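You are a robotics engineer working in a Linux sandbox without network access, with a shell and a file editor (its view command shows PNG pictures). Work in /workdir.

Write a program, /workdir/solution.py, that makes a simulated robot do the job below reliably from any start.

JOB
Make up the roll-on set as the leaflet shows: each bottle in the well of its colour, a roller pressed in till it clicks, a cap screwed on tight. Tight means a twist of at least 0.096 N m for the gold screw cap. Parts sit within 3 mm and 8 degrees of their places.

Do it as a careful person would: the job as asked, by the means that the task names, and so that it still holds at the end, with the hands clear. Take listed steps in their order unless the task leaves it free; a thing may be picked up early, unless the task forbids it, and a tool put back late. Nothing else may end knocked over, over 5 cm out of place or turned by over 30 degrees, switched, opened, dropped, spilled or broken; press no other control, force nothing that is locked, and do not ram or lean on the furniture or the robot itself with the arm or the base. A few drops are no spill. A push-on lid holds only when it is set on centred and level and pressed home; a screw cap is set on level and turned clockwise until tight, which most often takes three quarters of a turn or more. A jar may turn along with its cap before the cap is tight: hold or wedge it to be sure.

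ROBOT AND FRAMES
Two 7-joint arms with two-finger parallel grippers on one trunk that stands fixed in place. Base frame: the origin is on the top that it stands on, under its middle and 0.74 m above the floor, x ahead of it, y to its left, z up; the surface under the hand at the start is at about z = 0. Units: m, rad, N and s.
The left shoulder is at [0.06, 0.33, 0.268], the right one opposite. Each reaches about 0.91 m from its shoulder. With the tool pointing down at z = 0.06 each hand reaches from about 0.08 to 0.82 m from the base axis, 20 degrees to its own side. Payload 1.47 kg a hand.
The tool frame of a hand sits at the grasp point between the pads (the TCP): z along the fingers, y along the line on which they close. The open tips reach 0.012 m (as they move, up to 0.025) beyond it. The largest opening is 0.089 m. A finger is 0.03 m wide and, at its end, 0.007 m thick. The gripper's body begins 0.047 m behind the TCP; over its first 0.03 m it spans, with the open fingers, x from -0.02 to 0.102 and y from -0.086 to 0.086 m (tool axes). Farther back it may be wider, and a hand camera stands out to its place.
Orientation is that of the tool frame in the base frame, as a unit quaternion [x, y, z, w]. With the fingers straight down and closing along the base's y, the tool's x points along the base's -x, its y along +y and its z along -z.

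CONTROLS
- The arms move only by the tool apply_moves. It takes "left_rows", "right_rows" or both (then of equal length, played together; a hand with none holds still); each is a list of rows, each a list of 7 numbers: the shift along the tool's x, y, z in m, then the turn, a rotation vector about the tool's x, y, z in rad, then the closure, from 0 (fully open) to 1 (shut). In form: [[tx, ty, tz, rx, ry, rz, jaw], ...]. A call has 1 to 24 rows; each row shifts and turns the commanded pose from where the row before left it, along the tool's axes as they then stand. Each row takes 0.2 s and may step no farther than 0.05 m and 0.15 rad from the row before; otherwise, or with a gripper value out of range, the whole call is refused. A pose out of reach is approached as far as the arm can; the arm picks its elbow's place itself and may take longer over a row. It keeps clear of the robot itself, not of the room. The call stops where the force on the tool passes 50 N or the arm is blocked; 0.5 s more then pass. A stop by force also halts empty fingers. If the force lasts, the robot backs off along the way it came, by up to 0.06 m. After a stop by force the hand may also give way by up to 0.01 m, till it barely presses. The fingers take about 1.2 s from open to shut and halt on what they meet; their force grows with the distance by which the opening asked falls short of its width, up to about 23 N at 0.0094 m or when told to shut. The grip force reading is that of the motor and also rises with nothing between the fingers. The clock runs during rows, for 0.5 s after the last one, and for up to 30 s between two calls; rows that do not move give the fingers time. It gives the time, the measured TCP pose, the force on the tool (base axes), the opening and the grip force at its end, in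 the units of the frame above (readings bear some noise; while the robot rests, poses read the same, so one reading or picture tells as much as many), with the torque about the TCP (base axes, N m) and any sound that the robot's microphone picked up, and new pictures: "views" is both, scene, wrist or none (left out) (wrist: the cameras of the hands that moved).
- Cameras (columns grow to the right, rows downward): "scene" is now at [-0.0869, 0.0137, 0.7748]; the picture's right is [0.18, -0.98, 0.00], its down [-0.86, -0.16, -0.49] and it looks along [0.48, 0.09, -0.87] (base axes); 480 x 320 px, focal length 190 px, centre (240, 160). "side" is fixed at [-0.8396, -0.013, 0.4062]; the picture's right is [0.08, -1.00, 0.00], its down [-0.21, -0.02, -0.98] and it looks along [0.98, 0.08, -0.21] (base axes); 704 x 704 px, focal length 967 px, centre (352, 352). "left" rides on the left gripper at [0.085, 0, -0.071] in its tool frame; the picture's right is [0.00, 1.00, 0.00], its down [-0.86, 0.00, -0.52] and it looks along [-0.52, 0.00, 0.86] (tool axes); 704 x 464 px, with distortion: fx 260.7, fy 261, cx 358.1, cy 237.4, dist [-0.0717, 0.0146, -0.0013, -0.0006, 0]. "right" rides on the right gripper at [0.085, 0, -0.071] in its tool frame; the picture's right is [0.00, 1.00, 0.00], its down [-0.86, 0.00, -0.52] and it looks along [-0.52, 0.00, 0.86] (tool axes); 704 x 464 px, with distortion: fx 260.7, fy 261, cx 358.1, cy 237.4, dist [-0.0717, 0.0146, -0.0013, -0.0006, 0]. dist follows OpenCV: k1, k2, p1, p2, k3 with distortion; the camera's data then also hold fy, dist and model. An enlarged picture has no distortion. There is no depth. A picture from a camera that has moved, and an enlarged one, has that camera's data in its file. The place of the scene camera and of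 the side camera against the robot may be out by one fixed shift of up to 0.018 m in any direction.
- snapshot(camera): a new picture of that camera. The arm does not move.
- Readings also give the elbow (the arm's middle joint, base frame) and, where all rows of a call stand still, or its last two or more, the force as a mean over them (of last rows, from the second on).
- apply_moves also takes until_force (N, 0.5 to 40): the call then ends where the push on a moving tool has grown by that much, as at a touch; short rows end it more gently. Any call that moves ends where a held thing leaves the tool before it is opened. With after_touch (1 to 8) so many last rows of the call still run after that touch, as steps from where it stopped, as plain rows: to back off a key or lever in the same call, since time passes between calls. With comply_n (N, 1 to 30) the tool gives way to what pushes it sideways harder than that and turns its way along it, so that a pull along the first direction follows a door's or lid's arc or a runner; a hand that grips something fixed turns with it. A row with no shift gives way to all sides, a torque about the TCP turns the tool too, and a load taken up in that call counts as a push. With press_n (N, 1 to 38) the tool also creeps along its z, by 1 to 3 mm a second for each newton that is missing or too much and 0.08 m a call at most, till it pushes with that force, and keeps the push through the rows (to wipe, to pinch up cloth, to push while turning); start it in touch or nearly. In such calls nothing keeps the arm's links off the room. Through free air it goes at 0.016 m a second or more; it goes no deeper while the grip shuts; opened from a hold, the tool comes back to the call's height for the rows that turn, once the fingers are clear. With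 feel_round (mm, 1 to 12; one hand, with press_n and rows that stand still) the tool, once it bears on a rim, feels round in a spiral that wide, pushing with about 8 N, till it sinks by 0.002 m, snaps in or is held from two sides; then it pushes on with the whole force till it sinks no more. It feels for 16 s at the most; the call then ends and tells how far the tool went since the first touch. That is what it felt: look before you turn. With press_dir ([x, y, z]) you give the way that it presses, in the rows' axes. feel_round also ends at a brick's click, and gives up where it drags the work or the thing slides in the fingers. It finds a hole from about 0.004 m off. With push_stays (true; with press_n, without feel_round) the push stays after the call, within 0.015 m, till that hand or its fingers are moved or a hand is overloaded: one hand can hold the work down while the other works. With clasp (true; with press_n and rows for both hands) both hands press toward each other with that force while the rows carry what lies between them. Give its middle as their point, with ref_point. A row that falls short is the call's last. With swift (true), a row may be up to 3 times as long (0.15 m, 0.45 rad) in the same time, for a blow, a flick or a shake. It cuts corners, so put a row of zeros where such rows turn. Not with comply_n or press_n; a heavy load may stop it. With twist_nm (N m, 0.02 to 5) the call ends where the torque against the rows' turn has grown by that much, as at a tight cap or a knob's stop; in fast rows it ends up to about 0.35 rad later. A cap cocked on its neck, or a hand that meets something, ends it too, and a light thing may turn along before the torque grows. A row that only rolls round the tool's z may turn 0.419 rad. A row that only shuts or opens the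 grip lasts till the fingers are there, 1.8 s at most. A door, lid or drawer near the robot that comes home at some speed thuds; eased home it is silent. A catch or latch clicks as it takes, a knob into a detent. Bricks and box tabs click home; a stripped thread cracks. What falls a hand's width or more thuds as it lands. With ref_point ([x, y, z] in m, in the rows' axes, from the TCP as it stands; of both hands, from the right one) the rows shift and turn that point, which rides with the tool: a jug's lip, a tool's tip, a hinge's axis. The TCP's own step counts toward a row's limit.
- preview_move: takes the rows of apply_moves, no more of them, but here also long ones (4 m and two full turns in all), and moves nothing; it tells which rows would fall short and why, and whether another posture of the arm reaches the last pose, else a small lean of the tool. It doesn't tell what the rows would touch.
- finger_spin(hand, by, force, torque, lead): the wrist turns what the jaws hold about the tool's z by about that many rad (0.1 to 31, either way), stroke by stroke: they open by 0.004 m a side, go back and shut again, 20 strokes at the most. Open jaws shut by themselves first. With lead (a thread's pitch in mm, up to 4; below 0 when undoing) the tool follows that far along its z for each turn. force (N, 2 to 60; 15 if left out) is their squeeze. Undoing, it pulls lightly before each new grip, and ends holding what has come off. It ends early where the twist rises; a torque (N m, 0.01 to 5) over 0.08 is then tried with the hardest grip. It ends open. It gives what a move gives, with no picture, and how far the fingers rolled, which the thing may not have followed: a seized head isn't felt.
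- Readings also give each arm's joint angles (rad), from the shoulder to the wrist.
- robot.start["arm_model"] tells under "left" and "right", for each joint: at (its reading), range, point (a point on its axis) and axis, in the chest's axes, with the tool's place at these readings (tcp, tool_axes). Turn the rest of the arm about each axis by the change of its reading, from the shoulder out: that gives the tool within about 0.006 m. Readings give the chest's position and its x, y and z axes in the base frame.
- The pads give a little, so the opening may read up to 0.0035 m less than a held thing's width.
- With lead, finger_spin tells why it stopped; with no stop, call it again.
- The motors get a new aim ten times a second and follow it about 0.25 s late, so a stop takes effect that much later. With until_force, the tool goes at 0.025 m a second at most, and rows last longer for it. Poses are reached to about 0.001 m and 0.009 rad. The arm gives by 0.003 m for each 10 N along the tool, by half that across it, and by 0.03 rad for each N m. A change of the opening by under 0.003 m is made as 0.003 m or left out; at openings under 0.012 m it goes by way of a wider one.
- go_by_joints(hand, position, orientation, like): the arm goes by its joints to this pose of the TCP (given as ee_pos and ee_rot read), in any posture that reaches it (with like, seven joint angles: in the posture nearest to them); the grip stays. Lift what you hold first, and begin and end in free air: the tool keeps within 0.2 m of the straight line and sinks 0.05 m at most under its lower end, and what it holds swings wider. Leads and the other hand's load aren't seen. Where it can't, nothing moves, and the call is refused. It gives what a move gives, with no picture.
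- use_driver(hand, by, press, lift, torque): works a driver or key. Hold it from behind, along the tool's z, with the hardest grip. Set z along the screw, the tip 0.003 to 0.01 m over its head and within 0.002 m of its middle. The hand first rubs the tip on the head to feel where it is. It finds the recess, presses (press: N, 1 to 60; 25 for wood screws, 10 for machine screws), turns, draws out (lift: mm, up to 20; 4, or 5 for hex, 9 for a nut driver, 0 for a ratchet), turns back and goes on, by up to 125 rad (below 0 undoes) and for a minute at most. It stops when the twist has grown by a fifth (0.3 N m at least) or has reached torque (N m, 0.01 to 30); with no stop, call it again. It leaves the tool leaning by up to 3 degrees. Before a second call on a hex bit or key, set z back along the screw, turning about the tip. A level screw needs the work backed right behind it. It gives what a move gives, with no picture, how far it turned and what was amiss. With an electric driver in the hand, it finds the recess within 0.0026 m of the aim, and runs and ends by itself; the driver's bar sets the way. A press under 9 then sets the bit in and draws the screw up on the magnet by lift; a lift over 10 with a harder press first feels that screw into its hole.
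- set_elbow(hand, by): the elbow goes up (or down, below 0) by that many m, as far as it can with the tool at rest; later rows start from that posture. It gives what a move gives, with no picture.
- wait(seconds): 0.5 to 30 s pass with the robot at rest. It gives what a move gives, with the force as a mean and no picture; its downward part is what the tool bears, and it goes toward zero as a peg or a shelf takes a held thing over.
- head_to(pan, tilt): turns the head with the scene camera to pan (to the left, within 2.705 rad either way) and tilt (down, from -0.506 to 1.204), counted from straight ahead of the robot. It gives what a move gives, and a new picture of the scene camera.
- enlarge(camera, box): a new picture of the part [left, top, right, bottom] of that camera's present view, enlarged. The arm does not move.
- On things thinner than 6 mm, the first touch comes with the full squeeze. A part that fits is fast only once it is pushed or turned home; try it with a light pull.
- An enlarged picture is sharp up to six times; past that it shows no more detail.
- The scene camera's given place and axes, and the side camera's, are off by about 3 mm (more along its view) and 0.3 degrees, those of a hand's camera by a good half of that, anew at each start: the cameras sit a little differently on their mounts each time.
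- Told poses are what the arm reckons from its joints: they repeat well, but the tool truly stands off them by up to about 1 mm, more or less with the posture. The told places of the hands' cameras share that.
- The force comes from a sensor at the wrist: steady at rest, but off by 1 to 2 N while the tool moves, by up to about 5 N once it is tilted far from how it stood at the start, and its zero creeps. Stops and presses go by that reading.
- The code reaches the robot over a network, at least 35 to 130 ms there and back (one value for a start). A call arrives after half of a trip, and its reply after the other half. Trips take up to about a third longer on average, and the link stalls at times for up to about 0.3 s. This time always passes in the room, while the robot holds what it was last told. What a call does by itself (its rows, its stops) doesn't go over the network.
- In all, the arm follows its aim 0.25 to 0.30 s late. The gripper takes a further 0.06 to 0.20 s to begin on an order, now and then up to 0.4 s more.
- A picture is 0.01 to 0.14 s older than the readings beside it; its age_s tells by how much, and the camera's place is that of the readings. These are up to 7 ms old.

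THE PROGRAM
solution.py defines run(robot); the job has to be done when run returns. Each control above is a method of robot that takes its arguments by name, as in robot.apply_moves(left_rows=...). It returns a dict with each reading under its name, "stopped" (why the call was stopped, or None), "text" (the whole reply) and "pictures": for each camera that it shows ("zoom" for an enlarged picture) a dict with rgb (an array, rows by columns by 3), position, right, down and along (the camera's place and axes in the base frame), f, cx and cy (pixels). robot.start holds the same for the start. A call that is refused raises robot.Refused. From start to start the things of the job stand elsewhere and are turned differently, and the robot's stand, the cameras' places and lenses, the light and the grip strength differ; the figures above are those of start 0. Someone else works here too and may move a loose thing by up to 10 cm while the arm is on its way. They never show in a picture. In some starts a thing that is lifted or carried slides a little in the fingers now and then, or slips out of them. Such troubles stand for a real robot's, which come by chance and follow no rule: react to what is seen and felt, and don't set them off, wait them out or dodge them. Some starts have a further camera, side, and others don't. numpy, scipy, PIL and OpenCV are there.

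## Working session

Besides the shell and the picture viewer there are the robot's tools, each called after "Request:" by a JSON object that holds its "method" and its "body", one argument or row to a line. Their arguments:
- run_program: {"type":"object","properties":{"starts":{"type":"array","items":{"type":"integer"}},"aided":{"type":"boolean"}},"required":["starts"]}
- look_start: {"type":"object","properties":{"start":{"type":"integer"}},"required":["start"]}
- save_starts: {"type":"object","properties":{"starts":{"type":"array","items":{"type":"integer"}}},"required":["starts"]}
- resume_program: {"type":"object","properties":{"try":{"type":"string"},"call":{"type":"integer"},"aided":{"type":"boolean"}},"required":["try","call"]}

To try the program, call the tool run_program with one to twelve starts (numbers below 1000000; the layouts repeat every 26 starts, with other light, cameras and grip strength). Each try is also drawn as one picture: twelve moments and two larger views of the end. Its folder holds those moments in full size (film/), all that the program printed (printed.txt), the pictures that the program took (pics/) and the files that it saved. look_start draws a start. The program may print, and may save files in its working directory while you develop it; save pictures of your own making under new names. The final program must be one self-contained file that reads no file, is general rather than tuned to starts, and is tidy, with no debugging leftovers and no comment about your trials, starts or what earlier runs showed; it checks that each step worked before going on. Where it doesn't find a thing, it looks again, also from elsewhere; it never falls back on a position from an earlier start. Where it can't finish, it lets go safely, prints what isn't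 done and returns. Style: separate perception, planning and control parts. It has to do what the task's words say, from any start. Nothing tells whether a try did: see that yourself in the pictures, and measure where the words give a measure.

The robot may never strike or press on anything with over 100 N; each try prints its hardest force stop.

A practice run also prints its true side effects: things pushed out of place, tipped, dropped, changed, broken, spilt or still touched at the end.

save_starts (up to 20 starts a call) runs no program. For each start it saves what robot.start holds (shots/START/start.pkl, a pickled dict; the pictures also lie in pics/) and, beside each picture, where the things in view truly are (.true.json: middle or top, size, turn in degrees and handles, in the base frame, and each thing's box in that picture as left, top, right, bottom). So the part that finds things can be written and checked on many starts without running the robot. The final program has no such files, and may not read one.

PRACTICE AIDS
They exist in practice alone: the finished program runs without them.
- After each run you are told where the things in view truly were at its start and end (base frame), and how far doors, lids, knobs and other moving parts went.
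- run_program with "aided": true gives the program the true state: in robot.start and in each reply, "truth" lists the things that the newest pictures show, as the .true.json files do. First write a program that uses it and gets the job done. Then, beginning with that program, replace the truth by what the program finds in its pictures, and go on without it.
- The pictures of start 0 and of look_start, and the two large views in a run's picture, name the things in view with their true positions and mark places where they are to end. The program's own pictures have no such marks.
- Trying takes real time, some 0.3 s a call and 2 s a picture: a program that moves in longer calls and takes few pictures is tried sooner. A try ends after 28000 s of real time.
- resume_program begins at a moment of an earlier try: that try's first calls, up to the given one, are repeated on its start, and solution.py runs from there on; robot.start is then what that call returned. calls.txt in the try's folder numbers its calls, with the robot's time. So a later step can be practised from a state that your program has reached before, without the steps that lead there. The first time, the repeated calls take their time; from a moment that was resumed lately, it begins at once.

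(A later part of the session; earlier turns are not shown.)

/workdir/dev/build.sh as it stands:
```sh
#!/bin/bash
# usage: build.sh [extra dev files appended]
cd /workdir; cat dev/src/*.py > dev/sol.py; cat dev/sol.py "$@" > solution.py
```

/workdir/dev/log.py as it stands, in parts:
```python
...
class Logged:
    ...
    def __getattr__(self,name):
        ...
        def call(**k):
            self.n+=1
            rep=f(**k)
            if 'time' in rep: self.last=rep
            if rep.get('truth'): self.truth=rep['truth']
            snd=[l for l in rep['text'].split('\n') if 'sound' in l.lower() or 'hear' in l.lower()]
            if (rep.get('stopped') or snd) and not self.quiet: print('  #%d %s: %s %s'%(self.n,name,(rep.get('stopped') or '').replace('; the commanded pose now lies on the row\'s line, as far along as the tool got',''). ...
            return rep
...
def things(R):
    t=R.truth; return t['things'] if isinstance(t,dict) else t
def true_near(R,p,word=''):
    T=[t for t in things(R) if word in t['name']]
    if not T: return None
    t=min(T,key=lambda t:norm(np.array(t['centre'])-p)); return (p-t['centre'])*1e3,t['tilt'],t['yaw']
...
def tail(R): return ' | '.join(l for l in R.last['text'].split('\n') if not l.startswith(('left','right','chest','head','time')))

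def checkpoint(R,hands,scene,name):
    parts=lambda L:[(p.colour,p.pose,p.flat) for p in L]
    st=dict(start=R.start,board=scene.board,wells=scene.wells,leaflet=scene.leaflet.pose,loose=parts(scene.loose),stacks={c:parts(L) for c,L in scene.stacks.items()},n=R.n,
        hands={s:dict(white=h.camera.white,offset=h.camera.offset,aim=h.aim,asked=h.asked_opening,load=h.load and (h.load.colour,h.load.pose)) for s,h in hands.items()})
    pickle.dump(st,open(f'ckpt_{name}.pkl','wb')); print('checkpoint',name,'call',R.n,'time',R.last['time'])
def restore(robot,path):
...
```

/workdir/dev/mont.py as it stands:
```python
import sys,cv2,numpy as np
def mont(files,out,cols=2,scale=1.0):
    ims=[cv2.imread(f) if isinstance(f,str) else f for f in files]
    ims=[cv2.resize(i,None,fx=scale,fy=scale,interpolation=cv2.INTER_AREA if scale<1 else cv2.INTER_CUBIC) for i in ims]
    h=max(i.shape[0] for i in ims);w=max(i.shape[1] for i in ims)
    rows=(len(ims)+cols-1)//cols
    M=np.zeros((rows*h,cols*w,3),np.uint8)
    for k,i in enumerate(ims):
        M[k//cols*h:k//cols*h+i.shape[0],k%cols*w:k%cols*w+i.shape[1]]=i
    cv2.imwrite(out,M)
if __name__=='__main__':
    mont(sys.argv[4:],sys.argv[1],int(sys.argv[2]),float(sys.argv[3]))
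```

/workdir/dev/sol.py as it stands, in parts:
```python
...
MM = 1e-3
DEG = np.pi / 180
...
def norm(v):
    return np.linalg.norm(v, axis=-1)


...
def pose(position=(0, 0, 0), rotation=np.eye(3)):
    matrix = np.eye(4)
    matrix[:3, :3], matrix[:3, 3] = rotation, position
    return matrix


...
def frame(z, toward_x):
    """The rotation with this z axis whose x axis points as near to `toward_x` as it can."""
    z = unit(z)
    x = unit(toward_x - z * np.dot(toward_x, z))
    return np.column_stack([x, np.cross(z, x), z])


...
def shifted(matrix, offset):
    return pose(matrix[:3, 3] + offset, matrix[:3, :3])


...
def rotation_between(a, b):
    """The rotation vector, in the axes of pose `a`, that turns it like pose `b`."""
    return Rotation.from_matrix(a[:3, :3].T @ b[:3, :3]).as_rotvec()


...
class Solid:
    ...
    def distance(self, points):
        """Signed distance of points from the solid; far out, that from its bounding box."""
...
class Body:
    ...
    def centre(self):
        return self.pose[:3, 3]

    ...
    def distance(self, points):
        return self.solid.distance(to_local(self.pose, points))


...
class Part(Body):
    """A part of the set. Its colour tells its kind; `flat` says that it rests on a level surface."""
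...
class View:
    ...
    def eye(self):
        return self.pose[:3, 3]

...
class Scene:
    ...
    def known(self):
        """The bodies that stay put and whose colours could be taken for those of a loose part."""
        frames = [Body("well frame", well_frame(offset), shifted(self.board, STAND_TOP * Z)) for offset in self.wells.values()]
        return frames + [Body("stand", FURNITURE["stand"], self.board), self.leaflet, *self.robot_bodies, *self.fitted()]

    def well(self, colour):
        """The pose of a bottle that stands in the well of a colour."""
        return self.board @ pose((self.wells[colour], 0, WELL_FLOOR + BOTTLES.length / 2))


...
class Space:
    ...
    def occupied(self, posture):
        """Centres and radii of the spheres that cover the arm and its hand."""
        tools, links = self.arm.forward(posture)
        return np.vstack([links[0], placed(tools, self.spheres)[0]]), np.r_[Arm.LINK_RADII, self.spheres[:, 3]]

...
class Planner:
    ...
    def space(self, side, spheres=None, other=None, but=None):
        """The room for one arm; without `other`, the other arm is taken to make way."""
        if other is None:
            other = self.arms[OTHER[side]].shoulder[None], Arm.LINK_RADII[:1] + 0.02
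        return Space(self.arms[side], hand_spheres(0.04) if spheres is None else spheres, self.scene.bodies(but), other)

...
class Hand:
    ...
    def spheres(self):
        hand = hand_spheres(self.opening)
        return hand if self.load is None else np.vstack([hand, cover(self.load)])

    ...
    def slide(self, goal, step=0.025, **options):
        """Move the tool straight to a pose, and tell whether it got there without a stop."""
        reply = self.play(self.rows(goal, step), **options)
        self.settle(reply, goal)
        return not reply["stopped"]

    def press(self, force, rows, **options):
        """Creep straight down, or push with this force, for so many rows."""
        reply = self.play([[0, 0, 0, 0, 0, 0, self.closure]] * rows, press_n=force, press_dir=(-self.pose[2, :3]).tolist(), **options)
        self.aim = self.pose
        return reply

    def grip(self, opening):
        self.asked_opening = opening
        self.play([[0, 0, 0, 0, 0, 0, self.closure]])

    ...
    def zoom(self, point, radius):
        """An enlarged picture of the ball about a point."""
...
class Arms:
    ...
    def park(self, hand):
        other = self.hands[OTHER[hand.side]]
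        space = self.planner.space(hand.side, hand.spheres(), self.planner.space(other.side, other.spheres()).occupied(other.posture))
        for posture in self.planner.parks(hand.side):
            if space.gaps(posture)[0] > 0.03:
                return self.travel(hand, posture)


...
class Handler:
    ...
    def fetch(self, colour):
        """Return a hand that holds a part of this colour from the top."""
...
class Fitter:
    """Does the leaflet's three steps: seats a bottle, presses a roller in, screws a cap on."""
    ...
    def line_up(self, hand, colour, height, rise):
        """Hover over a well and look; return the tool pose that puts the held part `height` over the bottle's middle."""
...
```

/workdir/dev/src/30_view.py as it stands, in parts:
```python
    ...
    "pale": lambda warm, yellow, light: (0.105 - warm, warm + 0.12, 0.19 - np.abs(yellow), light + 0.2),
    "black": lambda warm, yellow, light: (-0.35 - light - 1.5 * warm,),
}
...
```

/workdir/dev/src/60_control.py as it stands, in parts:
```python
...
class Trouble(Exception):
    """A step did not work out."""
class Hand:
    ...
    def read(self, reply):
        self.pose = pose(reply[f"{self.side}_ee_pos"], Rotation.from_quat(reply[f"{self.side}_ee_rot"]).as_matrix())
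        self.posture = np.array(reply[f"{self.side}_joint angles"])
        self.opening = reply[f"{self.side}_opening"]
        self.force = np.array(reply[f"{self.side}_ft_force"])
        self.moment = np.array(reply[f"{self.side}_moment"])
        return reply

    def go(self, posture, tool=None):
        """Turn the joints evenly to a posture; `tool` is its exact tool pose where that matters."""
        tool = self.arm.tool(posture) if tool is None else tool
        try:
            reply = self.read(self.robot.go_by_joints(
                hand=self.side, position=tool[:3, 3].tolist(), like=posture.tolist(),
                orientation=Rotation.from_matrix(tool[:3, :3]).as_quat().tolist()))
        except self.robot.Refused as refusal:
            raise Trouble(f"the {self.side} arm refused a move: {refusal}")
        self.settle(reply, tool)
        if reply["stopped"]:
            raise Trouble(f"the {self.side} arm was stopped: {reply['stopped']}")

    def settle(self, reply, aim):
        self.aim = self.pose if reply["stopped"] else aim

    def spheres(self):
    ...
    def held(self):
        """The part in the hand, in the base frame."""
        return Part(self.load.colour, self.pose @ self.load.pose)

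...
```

Request:
{"method": "resume_program", "body": {
  "try": "018_start0",
  "call": 162,
  "aided": true
}}

```text
start 0: the program ran to its end; ended at 217 s after 7 calls; force stops 0; side effects: oils roller is still touched; picture: runs/019_start0/film.png
truly, at the start (base frame, m): purple roll-on bottle middle [0.515, 0.125, 0.014], turned -111.0 degrees; blue roll-on bottle middle [0.506, 0.377, 0.042], turned -155.0 degrees; green roll-on bottle middle [0.197, -0.107, 0.042], turned 68.0 degrees; red roll-on bottle middle [0.392, 0.03, 0.014], turned 139.0 degrees; roller ball insert middle [0.55, 0.215, 0.008], turned 30.0 degrees; roller ball insert middle [0.393, 0.312, 0.009], turned -177.0 degrees; roller ball insert middle [0.317, -0.034, 0.009], turned -140.0 degrees; roller ball insert middle [0.168, -0.159, 0.008], turned -6.0 degrees; gold screw cap middle [0.587, 0.378, 0.022], turned 45.0 degrees; gold screw cap middle [0.603, 0.307, 0.022], turned -43.0 degrees; gold screw cap middle [0.139, 0.074, 0.016], turned 107.0 degrees; gold screw cap middle [0.114, -0.066, 0.022], turned -118.0 degrees; roll-on set leaflet middle [0.556, -0.018, 0.133], turned -134.0 degrees; marble oil stand middle [0.339, 0.134, 0.024], turned -135.0 degrees; roll-on board middle [0.339, 0.134, 0.011], turned -135.0 degrees
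truly, at the end (base frame, m): purple roll-on bottle middle [0.408, 0.202, 0.052], turned 135.0 degrees; blue roll-on bottle middle [0.363, 0.157, 0.052], turned 135.0 degrees; green roll-on bottle middle [0.317, 0.112, 0.052], turned 135.0 degrees; red roll-on bottle middle [0.271, 0.066, 0.052], turned 45.0 degrees; roller ball insert middle [0.55, 0.215, 0.008], turned 30.0 degrees; roller ball insert middle [0.393, 0.312, 0.009], turned -173.0 degrees; roller ball insert middle [0.319, 0.111, 0.137], turned 150.0 degrees; roller ball insert middle [0.168, -0.159, 0.008], turned -6.0 degrees; gold screw cap middle [0.587, 0.378, 0.022], turned 45.0 degrees; gold screw cap middle [0.603, 0.306, 0.022], turned -43.0 degrees; gold screw cap middle [0.139, 0.074, 0.016], turned 107.0 degrees; gold screw cap middle [0.114, -0.066, 0.022], turned -118.0 degrees; marble oil stand middle [0.339, 0.134, 0.024], turned -135.0 degrees; roll-on board middle [0.339, 0.134, 0.011], turned -135.0 degrees; roll-on set leaflet middle [0.556, -0.018, 0.133], turned -134.0 degrees
from [ 1.304  0.283  0.054  2.489  0.497 -0.483 -1.819] [0.2594 0.1824 0.1285] to [ 1.0609  0.2025 -0.0225  1.9862  0.0056  0.953   1.8184] [0.3187 0.1102 0.1625]
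low [-2.8543 -1.8246 -2.8543  0.0176 -2.8543 -1.5081 -2.9343] [2.8543 1.8595 2.8543 3.0891 2.8543 2.9567 2.9343]
tips [[0.2588 0.1831 0.1292]
 [0.2589 0.1985 0.1218]
 [0.2639 0.1992 0.1213]
 [0.2757 0.1845 0.1274]
 [0.2946 0.1545 0.1407]
 [0.3187 0.1102 0.1625]]
the right arm refused a move: it found no way there; nothing moved
0.25 ok [ 1.236  0.264  0.031  2.37   0.298 -0.134 -0.84 ]
0.5 ok [ 1.199  0.243  0.     2.238  0.271  0.234 -0.017]
0.75 ok [1.119 0.222 0.    2.114 0.131 0.592 0.904]
1 ok [ 1.061  0.202 -0.023  1.984  0.     0.951  1.822]
   held [0.51] [ 0.0929 -0.5097 -0.8811]
  load [ 0.0929 -0.5097 23.5834] [-0.0088  0.0222 -0.9997]
  well [-1.4594  2.0881  1.653 ] [ 0.0755 -0.0123 -0.1464] [0.96 0.97 0.97 0.96]
[[ 0.707  -0.7068 -0.0219  0.3173]
 [-0.7071 -0.707  -0.0095  0.1123]
 [-0.0088  0.0222 -0.9997  0.1132]
 [ 0.      0.      0.      1.    ]]
(array([ 0.8129, -0.3407,  2.2179]), 2, 150.0)
checkpoint hover call 169 time 217.0
```

```bash
cd /workdir; python3 - <<'E'
p='dev/src/60_control.py'; s=open(p).read()
old=s[s.index('    def go(self'):s.index('    def settle')]
new='''    def go(self, posture, tool=None, halvings=3):
        """Turn the joints evenly to a posture, in halves if the robot refuses; `tool` is the exact pose there."""
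        tool = self.arm.tool(posture) if tool is None else tool
        try:
            reply = self.read(self.robot.go_by_joints(
                hand=self.side, position=tool[:3, 3].tolist(), like=posture.tolist(),
                orientation=Rotation.from_matrix(tool[:3, :3]).as_quat().tolist()))
        except self.robot.Refused as refusal:
            if not halvings:
                raise Trouble(f"the {self.side} arm refused a move: {refusal}")
            self.go((self.posture + posture) / 2, None, halvings - 1)
            return self.go(posture, tool, halvings - 1)
        self.settle(reply, tool)
        if reply["stopped"]:
            raise Trouble(f"the {self.side} arm was stopped: {reply['stopped']}")

'''
s=s.replace(old,new); open(p,'w').write(s)
E
python3 dev/mont.py dev/m1.png 2 0.8 $(ls runs/019_start0/pics/*zoom.png | tail -2)
```

```text
(no output)
```

View /workdir/dev/m1.png

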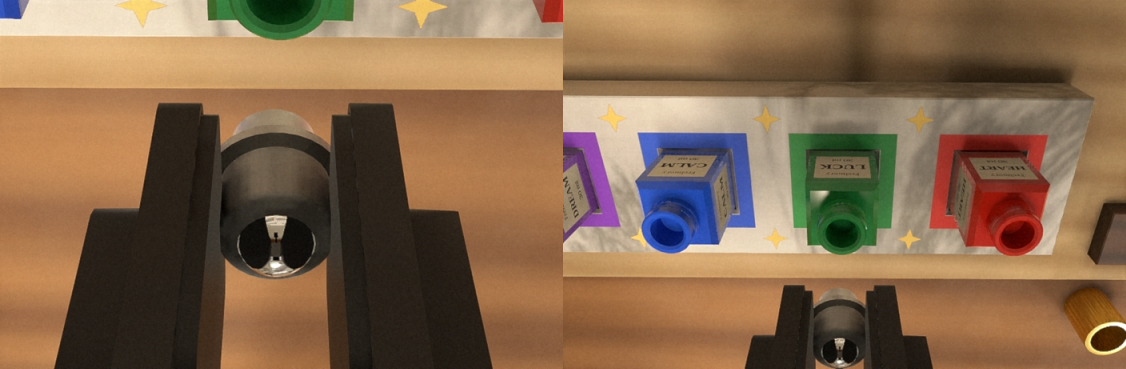

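```bash
cd /workdir; cat > dev/e7.py <<'E'
def run(robot):
    R,hands,scene,P,arms,S,H=restore(robot,'019_start0/ckpt_hover'); R.quiet=True
    h=hands['right']; goal=pose((0.3173,0.1123,0.1132),frame(-Z,h.pose[:3,0])); A=goal[:3,:3]
    def goto(p): h.aim=h.pose; h.slide(shifted(h.pose,(0,0,p[2,3]-h.pose[2,3]))); h.slide(p)
    rel=lambda: ((h.pose[:3,3]-goal[:3,3])@A*(1e3,1e3,-1e3)).round(1)
    for off in ((0,0),(1.5,0),(-1.5,0),(3,0),(-3,0),(0,1.5),(0,-1.5),(0,3),(0,-3)):
        goto(shifted(goal,A@np.array((*off,-12))*MM)); a=rel()
        h.slide(shifted(h.aim,-0.012*Z),step=0.001,until_force=2); b=rel(),h.force@A
        goto(shifted(goal,A@np.array((*off,-11))*MM))
        h.press(4,15,comply_n=1); print(off,a,'touch',*b,'comply',rel(),h.force@A,[l for l in R.last['text'].split('\n') if 'sound' in l or 'click' in l])
    goto(shifted(goal,0.011*Z)); h.press(4,15,comply_n=1); print(rel())
    checkpoint(R,hands,scene,'entered')
    for f in (8,12,16,20,25,30,35):
        h.press(f,6); print(f,rel(),h.force@A,h.opening,tail(R)[:300])
    print(R.last['text'],R.last.keys())
    h.slide(shifted(h.pose,0.001*Z)); h.grip(0.03); h.slide(shifted(h.aim,0.04*Z)); h.zoom(goal[:3,3]-0.025*Z,0.03)
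    print([t for t in things(R) if 'ball' in t['name'] or 'green' in t['name']])
E
dev/build.sh dev/log.py dev/e7.py
```

```text
(no output)
```

Request:
{"method": "resume_program", "body": {
  "try": "019_start0",
  "call": 169,
  "aided": true
}}

```text
refused: call: 1 to 168 in that try
```

```bash
cd /workdir; python3 - <<'E'
p='dev/log.py'; s=open(p).read()
s=s.replace("""            self.n+=1
            rep=f(**k)
""","""            try: rep=f(**k)
            except self.Refused as e: print('  refused',name,e); raise
            self.n+=1
""")
open(p,'w').write(s)
E
sed -i "s/R.quiet=True$/R.quiet=True; R.n=168/" dev/e7.py; dev/build.sh dev/log.py dev/e7.py
```

```text
(no output)
```

Request:
{"method": "resume_program", "body": {
  "try": "019_start0",
  "call": 168,
  "aided": true
}}

```text
start 0: the program ran to its end; ended at 317 s after 68 calls; force stops 0; side effects: none; picture: runs/020_start0/film.png
truly, at the start (base frame, m): purple roll-on bottle middle [0.515, 0.125, 0.014], turned -111.0 degrees; blue roll-on bottle middle [0.506, 0.377, 0.042], turned -155.0 degrees; green roll-on bottle middle [0.197, -0.107, 0.042], turned 68.0 degrees; red roll-on bottle middle [0.392, 0.03, 0.014], turned 139.0 degrees; roller ball insert middle [0.55, 0.215, 0.008], turned 30.0 degrees; roller ball insert middle [0.393, 0.312, 0.009], turned -177.0 degrees; roller ball insert middle [0.317, -0.034, 0.009], turned -140.0 degrees; roller ball insert middle [0.168, -0.159, 0.008], turned -6.0 degrees; gold screw cap middle [0.587, 0.378, 0.022], turned 45.0 degrees; gold screw cap middle [0.603, 0.307, 0.022], turned -43.0 degrees; gold screw cap middle [0.139, 0.074, 0.016], turned 107.0 degrees; gold screw cap middle [0.114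, -0.066, 0.022], turned -118.0 degrees; roll-on set leaflet middle [0.556, -0.018, 0.133], turned -134.0 degrees; marble oil stand middle [0.339, 0.134, 0.024], turned -135.0 degrees; roll-on board middle [0.339, 0.134, 0.011], turned -135.0 degrees
truly, at the end (base frame, m): purple roll-on bottle middle [0.408, 0.203, 0.052], turned 135.0 degrees; blue roll-on bottle middle [0.363, 0.157, 0.052], turned 135.0 degrees; green roll-on bottle middle [0.316, 0.112, 0.052], turned 135.0 degrees; red roll-on bottle middle [0.272, 0.067, 0.052], turned 45.0 degrees; roller ball insert middle [0.55, 0.215, 0.008], turned 30.0 degrees; roller ball insert middle [0.393, 0.312, 0.009], turned -151.0 degrees; roller ball insert middle [0.316, 0.112, 0.088], turned 149.0 degrees; roller ball insert middle [0.168, -0.159, 0.008], turned -6.0 degrees; gold screw cap middle [0.588, 0.378, 0.022], turned 45.0 degrees; gold screw cap middle [0.603, 0.307, 0.022], turned -43.0 degrees; gold screw cap middle [0.139, 0.074, 0.016], turned 107.0 degrees; gold screw cap middle [0.115, -0.065, 0.022], turned -118.0 degrees; marble oil stand middle [0.34, 0.135, 0.024], turned -135.0 degrees; roll-on board middle [0.34, 0.135, 0.011], turned -135.0 degrees; roll-on set leaflet middle [0.556, -0.018, 0.133], turned -134.0 degrees
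omply [-0.8 -3.   9.3] [-0.0712  0.3535 -3.4   ] []
[ 0.7 -0.3  1.6]
checkpoint entered call 225 time 300.2
8 [ 0.5 -0.5  1.5] [ 0.2113  0.6367 -6.7   ] 0.0145 
12 [ 0.5 -0.9  1.4] [  0.7036   2.5465 -11.9   ] 0.0145 
16 [ 0.  -1.3  0.3] [  1.3365   5.1637 -16.1   ] 0.0145 heard: snap
20 [-0.1 -1.9 -0.7] [  1.4067   5.5174 -20.3   ] 0.0145 
25 [-0.3 -2.6 -1.1] [  2.2527   7.357  -24.1   ] 0.0145 
30 [-0.3 -3.6 -1.1] [  2.4638   8.1351 -30.    ] 0.0147 
35 [-0.4 -4.  -1.2] [  3.5196  11.7428 -35.5   ] 0.0163 
time: 312.7
left_ee_pos: [0.3259, 0.3768, 0.3599]
left_ee_rot: [-0.086, 0.996, 0.001, 0.0]
left_ft_force: [0.2, -0.2, 0.2]
left_mean force: [0.15, -0.19, 0.06]
left_moment: [0.03, 0.03, 0.0]
left_opening: 0.0281
left_grasp_force: 0.1
left_joint angles: [-0.649, -0.742, 0.295, 2.253, 0.197, 1.609, 2.894]
left_elbow: [-0.0589, 0.2199, 0.5181]
right_ee_pos: [0.3198, 0.1154, 0.112]
right_ee_rot: [0.924, -0.383, -0.001, -0.005]
right_ft_force: [-5.8, -10.8, 35.5]
right_mean force: [-5.64, -9.86, 34.62]
right_moment: [-0.33, 0.23, 0.04]
right_opening: 0.0163
right_grasp_force: 23.5
right_joint angles: [1.058, 0.29, -0.017, 2.03, 0.01, 0.813, 1.82]
right_elbow: [0.1261, -0.2139, 0.5339]
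right joints allow a turn about the tool's z of: [1.396, -5.585]
chest position: [-0.0, 0.0001, 0.268]
chest axes: [[1.0, 0.0, 0.0004], [0.0, 1.0, 0.0001], [-0.0004, -0.0001, 1.0]]
head pan, tilt: [0.187, 1.063] dict_keys(['stopped', 'text', 'time', 'left_ee_pos', 'left_ee_rot', 'left_ft_force', 'left_mean force', 'left_moment', 'left_opening', 'left_grasp_force', 'left_joint angles', 'left_elbow', 'right_ee_pos', 'right_ee_rot', 'right_ft_force', 'right_mean force', 'right_moment', 'right_opening', 'right_grasp_force', 'right_joint angles', 'right_elbow', "right joints allow a turn about the tool's z of", 'chest position', 'chest axes', 'head pan, tilt', 'truth', 'pictures'])
[{'name': 'green roll-on bottle', 'centre': [0.316, 0.112, 0.052], 'size': [0.028, 0.028, 0.066], 'yaw': 135.0, 'tilt': 0, 'foot_top_z': [0.019, 0.085]}, {'name': 'roller ball insert', 'centre': [0.393, 0.312, 0.009], 'size': [0.018, 0.018, 0.024], 'yaw': -151.0, 'tilt': 89, 'foot_top_z': [-0.002, 0.019]}, {'name': 'roller ball insert', 'centre': [0.316, 0.112, 0.088], 'size': [0.018, 0.018, 0.024], 'yaw': 149.0, 'tilt': 0, 'foot_top_z': [0.076, 0.1]}, {'name': 'roller ball insert', 'centre': [0.168, -0.159, 0.008], 'size': [0.018, 0.018, 0.024], 'yaw': -6.0, 'tilt': 100, 'foot_top_z': [-0.004, 0.021]}]
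```

```bash
cd /workdir; head -10 runs/020_start0/printed.txt; python3 dev/mont.py dev/m1.png 1 0.8 $(ls runs/020_start0/pics/*zoom.png | tail -1)
```

```text
(0, 0) [-0.2  0.8 12.2] touch [-0.4  0.3  1.8] [ 0.2828  0.0004 -1.1   ] comply [0.3 0.  1.6] [-0.0706 -0.0708 -3.7   ] []
(1.5, 0) [1.1 0.8 9.6] touch [1.5 0.5 1.8] [-0.2118 -0.2124 -0.8   ] comply [ 1.2 -0.4  1.7] [-0.4248  0.4237 -4.1   ] []
(-1.5, 0) [-1.2 -0.2 10.7] touch [-1.4 -0.1  8.2] [-0.1416  0.1412 -0.3   ] comply [-0.9  0.1  2. ] [ 0.777   0.6375 -3.8   ] []
(3, 0) [2.8 0.8 9.5] touch [2.8 0.6 8.3] [-0.212 -0.071 -0.1  ] comply [ 3.  -0.5  9.2] [ 0.7067  0.2838 -3.6   ] []
(-3, 0) [-2.6  0.5  9.5] touch [-2.5  0.5  9.5] [-0.0002  0.1414 -0.5   ] comply [-3.5 -0.4  9.5] [-0.5663  0.4235 -3.6   ] []
(0, 1.5) [0.3 2.4 9.4] touch [-0.   2.   8.6] [ 0.0708 -0.0706  0.1   ] comply [0.1 0.9 1.5] [ 0.0714 -0.4949 -3.7   ] []
(0, -1.5) [ 0.6 -0.6  9. ] touch [ 0.8 -0.5  1.8] [-0.0706 -0.0708 -0.6   ] comply [-1.  -2.4  8.6] [ 0.5647  0.7079 -3.9   ] []
(0, 3) [0.4 4.5 9.5] touch [0.4 4.2 9.4] [ 0.0708 -0.0706 -0.6   ] comply [-0.1  1.6  1.8] [ 0.001  -0.7071 -3.8   ] []
(0, -3) [ 0.6 -2.   9.1] touch [ 0.4 -2.2  8.6] [-0.1414 -0.0002 -0.2   ] comply [-0.8 -3.   9.3] [-0.0712  0.3535 -3.4   ] []
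[ 0.7 -0.3  1.6]
```

View /workdir/dev/m1.png

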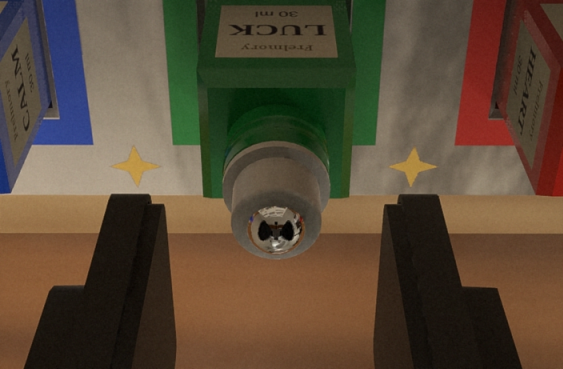

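```bash
cd /workdir; python3 - <<'E'
p='dev/src/60_control.py'; s=open(p).read()
s=s.replace('''        self.aim = self.pose if reply["stopped"] else aim
''','''        """Keep track of the commanded pose; after a stop or a push, only the measured one is known."""
        astray = reply["stopped"] or norm(aim[:3, 3] - self.pose[:3, 3]) > 1.2 * MM or norm(rotation_between(aim, self.pose)) > 0.012
        self.aim = self.pose if astray else aim
''')
open(p,'w').write(s)
p='dev/src/30_view.py'; s=open(p).read()
s=s.replace('''    "black": lambda''','''    "grey": lambda warm, yellow, light: (0.35 - warm - yellow, 0.09 - warm + 0.4 * yellow, yellow + 0.1),
    "black": lambda''')
open(p,'w').write(s)
E
cat > dev/e7.py <<'E'
def run(robot):
    R,hands,scene,P,arms,S,H=restore(robot,'020_start0/ckpt_entered'); F=Fitter(arms,P,scene,H)
    h=hands['right']; goal=pose((0.3173,0.1123,0.1132),frame(-Z,h.pose[:3,0])); A=goal[:3,:3]
    rel=lambda: ((h.pose[:3,3]-goal[:3,3])@A*(1e3,1e3,-1e3)).round(1)
    for f in (9,12,15,18,21):
        r=h.press(f,6,comply_n=1); print(f,rel(),h.force@A,h.opening,rotation_between(goal,h.pose)/DEG)
        if 'snap' in r['text']: break
    h.slide(shifted(h.pose,0.001*Z)); h.load=None; h.grip(0.03); h.slide(shifted(h.aim,0.06*Z))
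    scene.stacks['green'].append(Part('pale',scene.well('green')@pose(0.036*Z)))
    h=H.fetch('gold'); checkpoint(R,hands,scene,'cap'); print(h.side,h.opening,true_near(R,h.held().centre,'cap'))
    goal=F.line_up(h,'green',0.040,0.06); print(goal); print(true_near(R,h.held().centre,'cap')); A=goal[:3,:3]
    np.save('goal.npy',goal)
    checkpoint(R,hands,scene,'hover')
    h.slide(shifted(goal,0.03*Z)); print(rel())
    h.slide(shifted(goal,-0.005*Z),step=0.002,until_force=2); print(rel(),h.force@A)
    h.press(4,12,comply_n=1); print(rel(),h.force@A)
    checkpoint(R,hands,scene,'on')
    h.zoom(h.held().centre,0.04); print([t for t in things(R) if 'cap' in t['name']])
E
dev/build.sh dev/log.py dev/e7.py
```

```text
(no output)
```

Request:
{"method": "resume_program", "body": {
  "try": "020_start0",
  "call": 225,
  "aided": true
}}

```text
start 0: the program crashed; ended at 345 s after 34 calls; force stops 0; side effects: oils cap is still touched; picture: runs/021_start0/film.png
truly, at the start (base frame, m): purple roll-on bottle middle [0.515, 0.125, 0.014], turned -111.0 degrees; blue roll-on bottle middle [0.506, 0.377, 0.042], turned -155.0 degrees; green roll-on bottle middle [0.197, -0.107, 0.042], turned 68.0 degrees; red roll-on bottle middle [0.392, 0.03, 0.014], turned 139.0 degrees; roller ball insert middle [0.55, 0.215, 0.008], turned 30.0 degrees; roller ball insert middle [0.393, 0.312, 0.009], turned -177.0 degrees; roller ball insert middle [0.317, -0.034, 0.009], turned -140.0 degrees; roller ball insert middle [0.168, -0.159, 0.008], turned -6.0 degrees; gold screw cap middle [0.587, 0.378, 0.022], turned 45.0 degrees; gold screw cap middle [0.603, 0.307, 0.022], turned -43.0 degrees; gold screw cap middle [0.139, 0.074, 0.016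], turned 107.0 degrees; gold screw cap middle [0.114, -0.066, 0.022], turned -118.0 degrees; roll-on set leaflet middle [0.556, -0.018, 0.133], turned -134.0 degrees; marble oil stand middle [0.339, 0.134, 0.024], turned -135.0 degrees; roll-on board middle [0.339, 0.134, 0.011], turned -135.0 degrees
truly, at the end (base frame, m): purple roll-on bottle middle [0.408, 0.202, 0.052], turned 135.0 degrees; blue roll-on bottle middle [0.363, 0.157, 0.052], turned 135.0 degrees; green roll-on bottle middle [0.317, 0.112, 0.052], turned 135.0 degrees; red roll-on bottle middle [0.272, 0.066, 0.052], turned 45.0 degrees; roller ball insert middle [0.55, 0.215, 0.008], turned 30.0 degrees; roller ball insert middle [0.393, 0.312, 0.009], turned -152.0 degrees; roller ball insert middle [0.317, 0.112, 0.088], turned 149.0 degrees; roller ball insert middle [0.168, -0.159, 0.008], turned -6.0 degrees; gold screw cap middle [0.587, 0.378, 0.022], turned 45.0 degrees; gold screw cap middle [0.603, 0.307, 0.022], turned -43.0 degrees; gold screw cap middle [0.339, 0.28, 0.149], turned -60.0 degrees; gold screw cap middle [0.114, -0.066, 0.022], turned -118.0 degrees; marble oil stand middle [0.34, 0.134, 0.024], turned -135.0 degrees; roll-on board middle [0.34, 0.134, 0.011], turned -135.0 degrees; roll-on set leaflet middle [0.556, -0.018, 0.133], turned -134.0 degrees
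Refused: it found no way there; nothing moved

During handling of the above exception, another exception occurred:

Traceback (most recent call last):
  File "solution.py", line 1288, in go
    reply = self.read(self.robot.go_by_joints(
                      ~~~~~~~~~~~~~~~~~~~~~~~^
  File "solution.py", line 1668, in call
    try: rep=f(**k)
             ~^^^^^
Refused: it found no way there; nothing moved

During handling of the above exception, another exception occurred:

Traceback (most recent call last):
  File "solution.py", line 1718, in run
    h=H.fetch('gold'); checkpoint(R,hands,scene,'cap'); print(h.side,h.opening,true_near(R,h.held().centre,'cap'))
  File "solution.py", line 1513, in fetch
    return self.pass_on(hand)
           ~~~~~~~~~~~~^^^^^^
  File "solution.py", line 1581, in pass_on
    self.arms.park(giver)
    ~~~~~~~~~~~~~~^^^^^^^
  File "solution.py", line 1400, in park
    return self.travel(hand, posture)
           ~~~~~~~~~~~^^^^^^^^^^^^^^^
  File "solution.py", line 1384, in travel
    hand.go(waypoint)
    ~~~~~~~^^^^^^^^^^
  File "solution.py", line 1295, in go
    return self.go(posture, tool, halvings - 1)
           ~~~~~~~^^^^^^^^^^^^^^^^^^^^^^^^^^^^^
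  File "solution.py", line 1295, in go
    return self.go(posture, tool, halvings - 1)
           ~~~~~~~^^^^^^^^^^^^^^^^^^^^^^^^^^^^^
  File "solution.py", line 1294, in go
    self.go((self.posture + posture) / 2, None, halvings - 1)
    ~~~~~~~^^^^^^^^^^^^^^^^^^^^^^^^^^^^^^^^^^^^^^^^^^^^^^^^^^
  File "solution.py", line 1293, in go
    raise Trouble(f"the {self.side} arm refused a move: {refusal}")
<run_path>.Trouble: the right arm refused a move: it found no way there; nothing moved
```

```bash
cd /workdir; head -20 runs/021_start0/printed.txt | cut -c1-200; tail -14 runs/021_start0/calls.txt;  python3 dev/mont.py dev/m1.png 2 0.7 $(ls runs/021_start0/pics/*zoom.png | tail -2) $(ls runs/021_start0/film/* | tail -2)
```

```text
9 [ 0.4 -0.7  1.5] [  0.6419   1.7658 -10.1   ] 0.0145 [-0.044  -0.1058 -0.    ]
12 [ 0.4 -0.6  1.5] [  0.285    0.7062 -11.    ] 0.0145 [ 0.2733 -0.2378 -0.1498]
15 [ 0.4 -0.6  1.3] [  0.4987   1.2005 -14.7   ] 0.0145 [ 0.4851 -0.326  -0.    ]
  #229 apply_moves:  ['heard: snap']
18 [ 0.4 -0.2 -0. ] [  0.0753   1.4847 -17.8   ] 0.0145 [ 0.7404 -0.308  -0.1498]
  refused go_by_joints it found no way there; nothing moved
   held [0.78] [ 0.0011 -3.4199 -4.1333]
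   held [0.74 0.95] [ 0.5155 -2.5666 -2.2214]
  refused go_by_joints it found no way there; nothing moved
  refused go_by_joints it found no way there; nothing moved
  refused go_by_joints it found no way there; nothing moved
  refused go_by_joints it found no way there; nothing moved
Traceback (most recent call last):
  File "solution.py", line 1288, in go
    reply = self.read(self.robot.go_by_joints(
                      ~~~~~~~~~~~~~~~~~~~~~~~^
241 330.3 s go_by_joints
242 331.6 s go_by_joints
243 332.8 s go_by_joints
244 335.5 s go_by_joints
245 335.6 s enlarge
246 336.7 s apply_moves
247 336.7 s enlarge
248 337.6 s apply_moves
249 339.2 s apply_moves
250 340.4 s apply_moves
251 341.8 s apply_moves
252 343.0 s apply_moves
253 344.2 s go_by_joints
254 345.1 s go_by_joints
```

View /workdir/dev/m1.png

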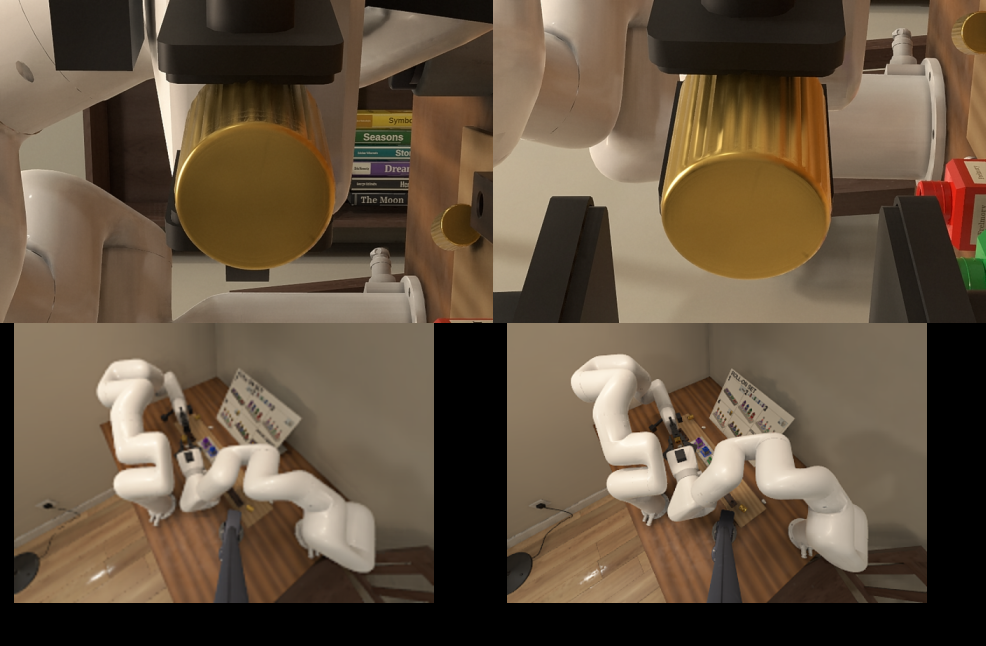

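```bash
cd /workdir; cat >> dev/log.py <<'E'
def explain(P,hand,other,q):
    sp=P.space(hand.side,hand.spheres()); c,r=sp.occupied(q); oc,orr=P.space(other.side,other.spheres()).occupied(other.posture); out={}
    for b in P.scene.robot_bodies:
        d=b.distance(c[2:])-r[2:]; out[b.name+'%.0f'%np.sign(b.centre[1])]=(round(d.min()*1e3),int(d.argmin()+2))
    d=norm(c[:,None]-oc)-r[:,None]-orr; out['other']=(round(d.min()*1e3),[int(i) for i in np.unravel_index(d.argmin(),d.shape)])
    return out
E
cat > dev/e7.py <<'E'
def run(robot):
    R,hands,scene,P,arms,S,H=restore(robot,'020_start0/ckpt_entered'); R.n=252
    h=hands['right']; o=hands['left']; h.load=None; h.asked_opening=0.036; h.aim=h.pose; o.aim=o.pose; o.asked_opening=0
    go=R.r.go_by_joints
    class W:
        start=R.start; Refused=R.Refused
        def __getattr__(s,n): return getattr(robot,n)
        def go_by_joints(s,**k):
            q=np.array(k['like']); print('go',h.posture,'>',q.round(2),np.round(k['position'],3),explain(P,h,o,q))
            return robot.go_by_joints(**k)
    R.r=W()
    try: arms.park(h)
    except Trouble as e: print(e)
    print(explain(P,h,o,h.posture))
    for d in np.vstack([np.eye(3),-np.eye(3)]):
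        try: print(d,robot.preview_move(right_rows=[[*(0.05*d@h.pose[:3,:3]),0,0,0,h.closure]])['text'][:300])
        except Exception as e: print(e)
E
dev/build.sh dev/log.py dev/e7.py
```

```text
(no output)
```

Request:
{"method": "resume_program", "body": {
  "try": "021_start0",
  "call": 252,
  "aided": true
}}

```text
start 0: the program ran to its end; ended at 346 s after 12 calls; force stops 0; side effects: oils cap is still touched; picture: runs/022_start0/film.png
truly, at the start (base frame, m): purple roll-on bottle middle [0.515, 0.125, 0.014], turned -111.0 degrees; blue roll-on bottle middle [0.506, 0.377, 0.042], turned -155.0 degrees; green roll-on bottle middle [0.197, -0.107, 0.042], turned 68.0 degrees; red roll-on bottle middle [0.392, 0.03, 0.014], turned 139.0 degrees; roller ball insert middle [0.55, 0.215, 0.008], turned 30.0 degrees; roller ball insert middle [0.393, 0.312, 0.009], turned -177.0 degrees; roller ball insert middle [0.317, -0.034, 0.009], turned -140.0 degrees; roller ball insert middle [0.168, -0.159, 0.008], turned -6.0 degrees; gold screw cap middle [0.587, 0.378, 0.022], turned 45.0 degrees; gold screw cap middle [0.603, 0.307, 0.022], turned -43.0 degrees; gold screw cap middle [0.139, 0.074, 0.016], turned 107.0 degrees; gold screw cap middle [0.114, -0.066, 0.022], turned -118.0 degrees; roll-on set leaflet middle [0.556, -0.018, 0.133], turned -134.0 degrees; marble oil stand middle [0.339, 0.134, 0.024], turned -135.0 degrees; roll-on board middle [0.339, 0.134, 0.011], turned -135.0 degrees
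truly, at the end (base frame, m): purple roll-on bottle middle [0.408, 0.202, 0.052], turned 135.0 degrees; blue roll-on bottle middle [0.363, 0.157, 0.052], turned 135.0 degrees; green roll-on bottle middle [0.317, 0.112, 0.052], turned 135.0 degrees; red roll-on bottle middle [0.272, 0.066, 0.052], turned 45.0 degrees; roller ball insert middle [0.55, 0.215, 0.008], turned 30.0 degrees; roller ball insert middle [0.393, 0.312, 0.009], turned -152.0 degrees; roller ball insert middle [0.317, 0.112, 0.088], turned 149.0 degrees; roller ball insert middle [0.168, -0.159, 0.008], turned -6.0 degrees; gold screw cap middle [0.587, 0.378, 0.022], turned 45.0 degrees; gold screw cap middle [0.603, 0.307, 0.022], turned -43.0 degrees; gold screw cap middle [0.34, 0.28, 0.149], turned -61.0 degrees; gold screw cap middle [0.114, -0.066, 0.022], turned -118.0 degrees; marble oil stand middle [0.34, 0.134, 0.024], turned -135.0 degrees; roll-on board middle [0.34, 0.134, 0.011], turned -135.0 degrees; roll-on set leaflet middle [0.556, -0.018, 0.133], turned -134.0 degrees
go [ 1.382  1.059  0.278  1.751  0.953 -1.576  2.719] > [ 1.35  0.75  0.34  1.85  1.04 -1.49  2.54] [0.267 0.237 0.27 ] {'mast0': (26, 6), 'arm foot1': (63, 7), 'arm foot-1': (44, 2), 'other': (35, [15, 0])}
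  refused go_by_joints it found no way there; nothing moved
go [ 1.382  1.059  0.278  1.751  0.953 -1.576  2.719] > [ 1.36  0.91  0.31  1.8   0.99 -1.53  2.63] [0.268 0.241 0.211] {'mast0': (31, 6), 'arm foot1': (66, 7), 'arm foot-1': (46, 2), 'other': (43, [15, 0])}
go [ 1.358  0.906  0.316  1.806  0.984 -1.534  2.628] > [ 1.35  0.75  0.34  1.85  1.04 -1.49  2.54] [0.267 0.237 0.27 ] {'mast0': (26, 6), 'arm foot1': (63, 7), 'arm foot-1': (44, 2), 'other': (35, [15, 0])}
  refused go_by_joints it found no way there; nothing moved
go [ 1.358  0.906  0.316  1.806  0.984 -1.534  2.628] > [ 1.35  0.83  0.33  1.83  1.01 -1.51  2.58] [0.267 0.24  0.241] {'mast0': (29, 6), 'arm foot1': (64, 7), 'arm foot-1': (45, 2), 'other': (36, [15, 0])}
go [ 1.346  0.829  0.337  1.833  1.005 -1.515  2.583] > [ 1.35  0.75  0.34  1.85  1.04 -1.49  2.54] [0.267 0.237 0.27 ] {'mast0': (26, 6), 'arm foot1': (63, 7), 'arm foot-1': (44, 2), 'other': (35, [15, 0])}
  refused go_by_joints it found no way there; nothing moved
go [ 1.346  0.829  0.337  1.833  1.005 -1.515  2.583] > [ 1.35  0.79  0.34  1.84  1.02 -1.5   2.56] [0.267 0.239 0.256] {'mast0': (27, 6), 'arm foot1': (64, 7), 'arm foot-1': (44, 2), 'other': (35, [15, 0])}
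  refused go_by_joints it found no way there; nothing moved
the right arm refused a move: it found no way there; nothing moved
{'mast0': (28, 6), 'arm foot1': (64, 7), 'arm foot-1': (44, 2), 'other': (36, [15, 0])}
[1. 0. 0.] every row is in reach
[0. 1. 0.] right hand would fall short: row 1 (row 1: the arm would meet the other arm; short by 0.042 m and 0.0 rad; no clear posture reaches the last pose from here; it does with the tool turned by [0.0, 0.0, 0.262] rad about the base axes)
[0. 0. 1.] right hand would fall short: row 1 (row 1: the arm would meet the other arm; short by 0.04 m and 0.0 rad; no clear posture reaches the last pose from here; it does with the tool turned by [0.0, 0.0, 0.262] rad about the base axes)
[-1. -0. -0.] right hand would fall short: row 1 (row 1: the arm would meet the other arm; short by 0.042 m and 0.0 rad; no clear posture reaches the last pose from here; it does with the tool turned by [0.087, -0.157, 0.192] rad about the base axes)
[-0. -1. -0.] every row is in reach
[-0. -0. -1.] every row is in reach
```

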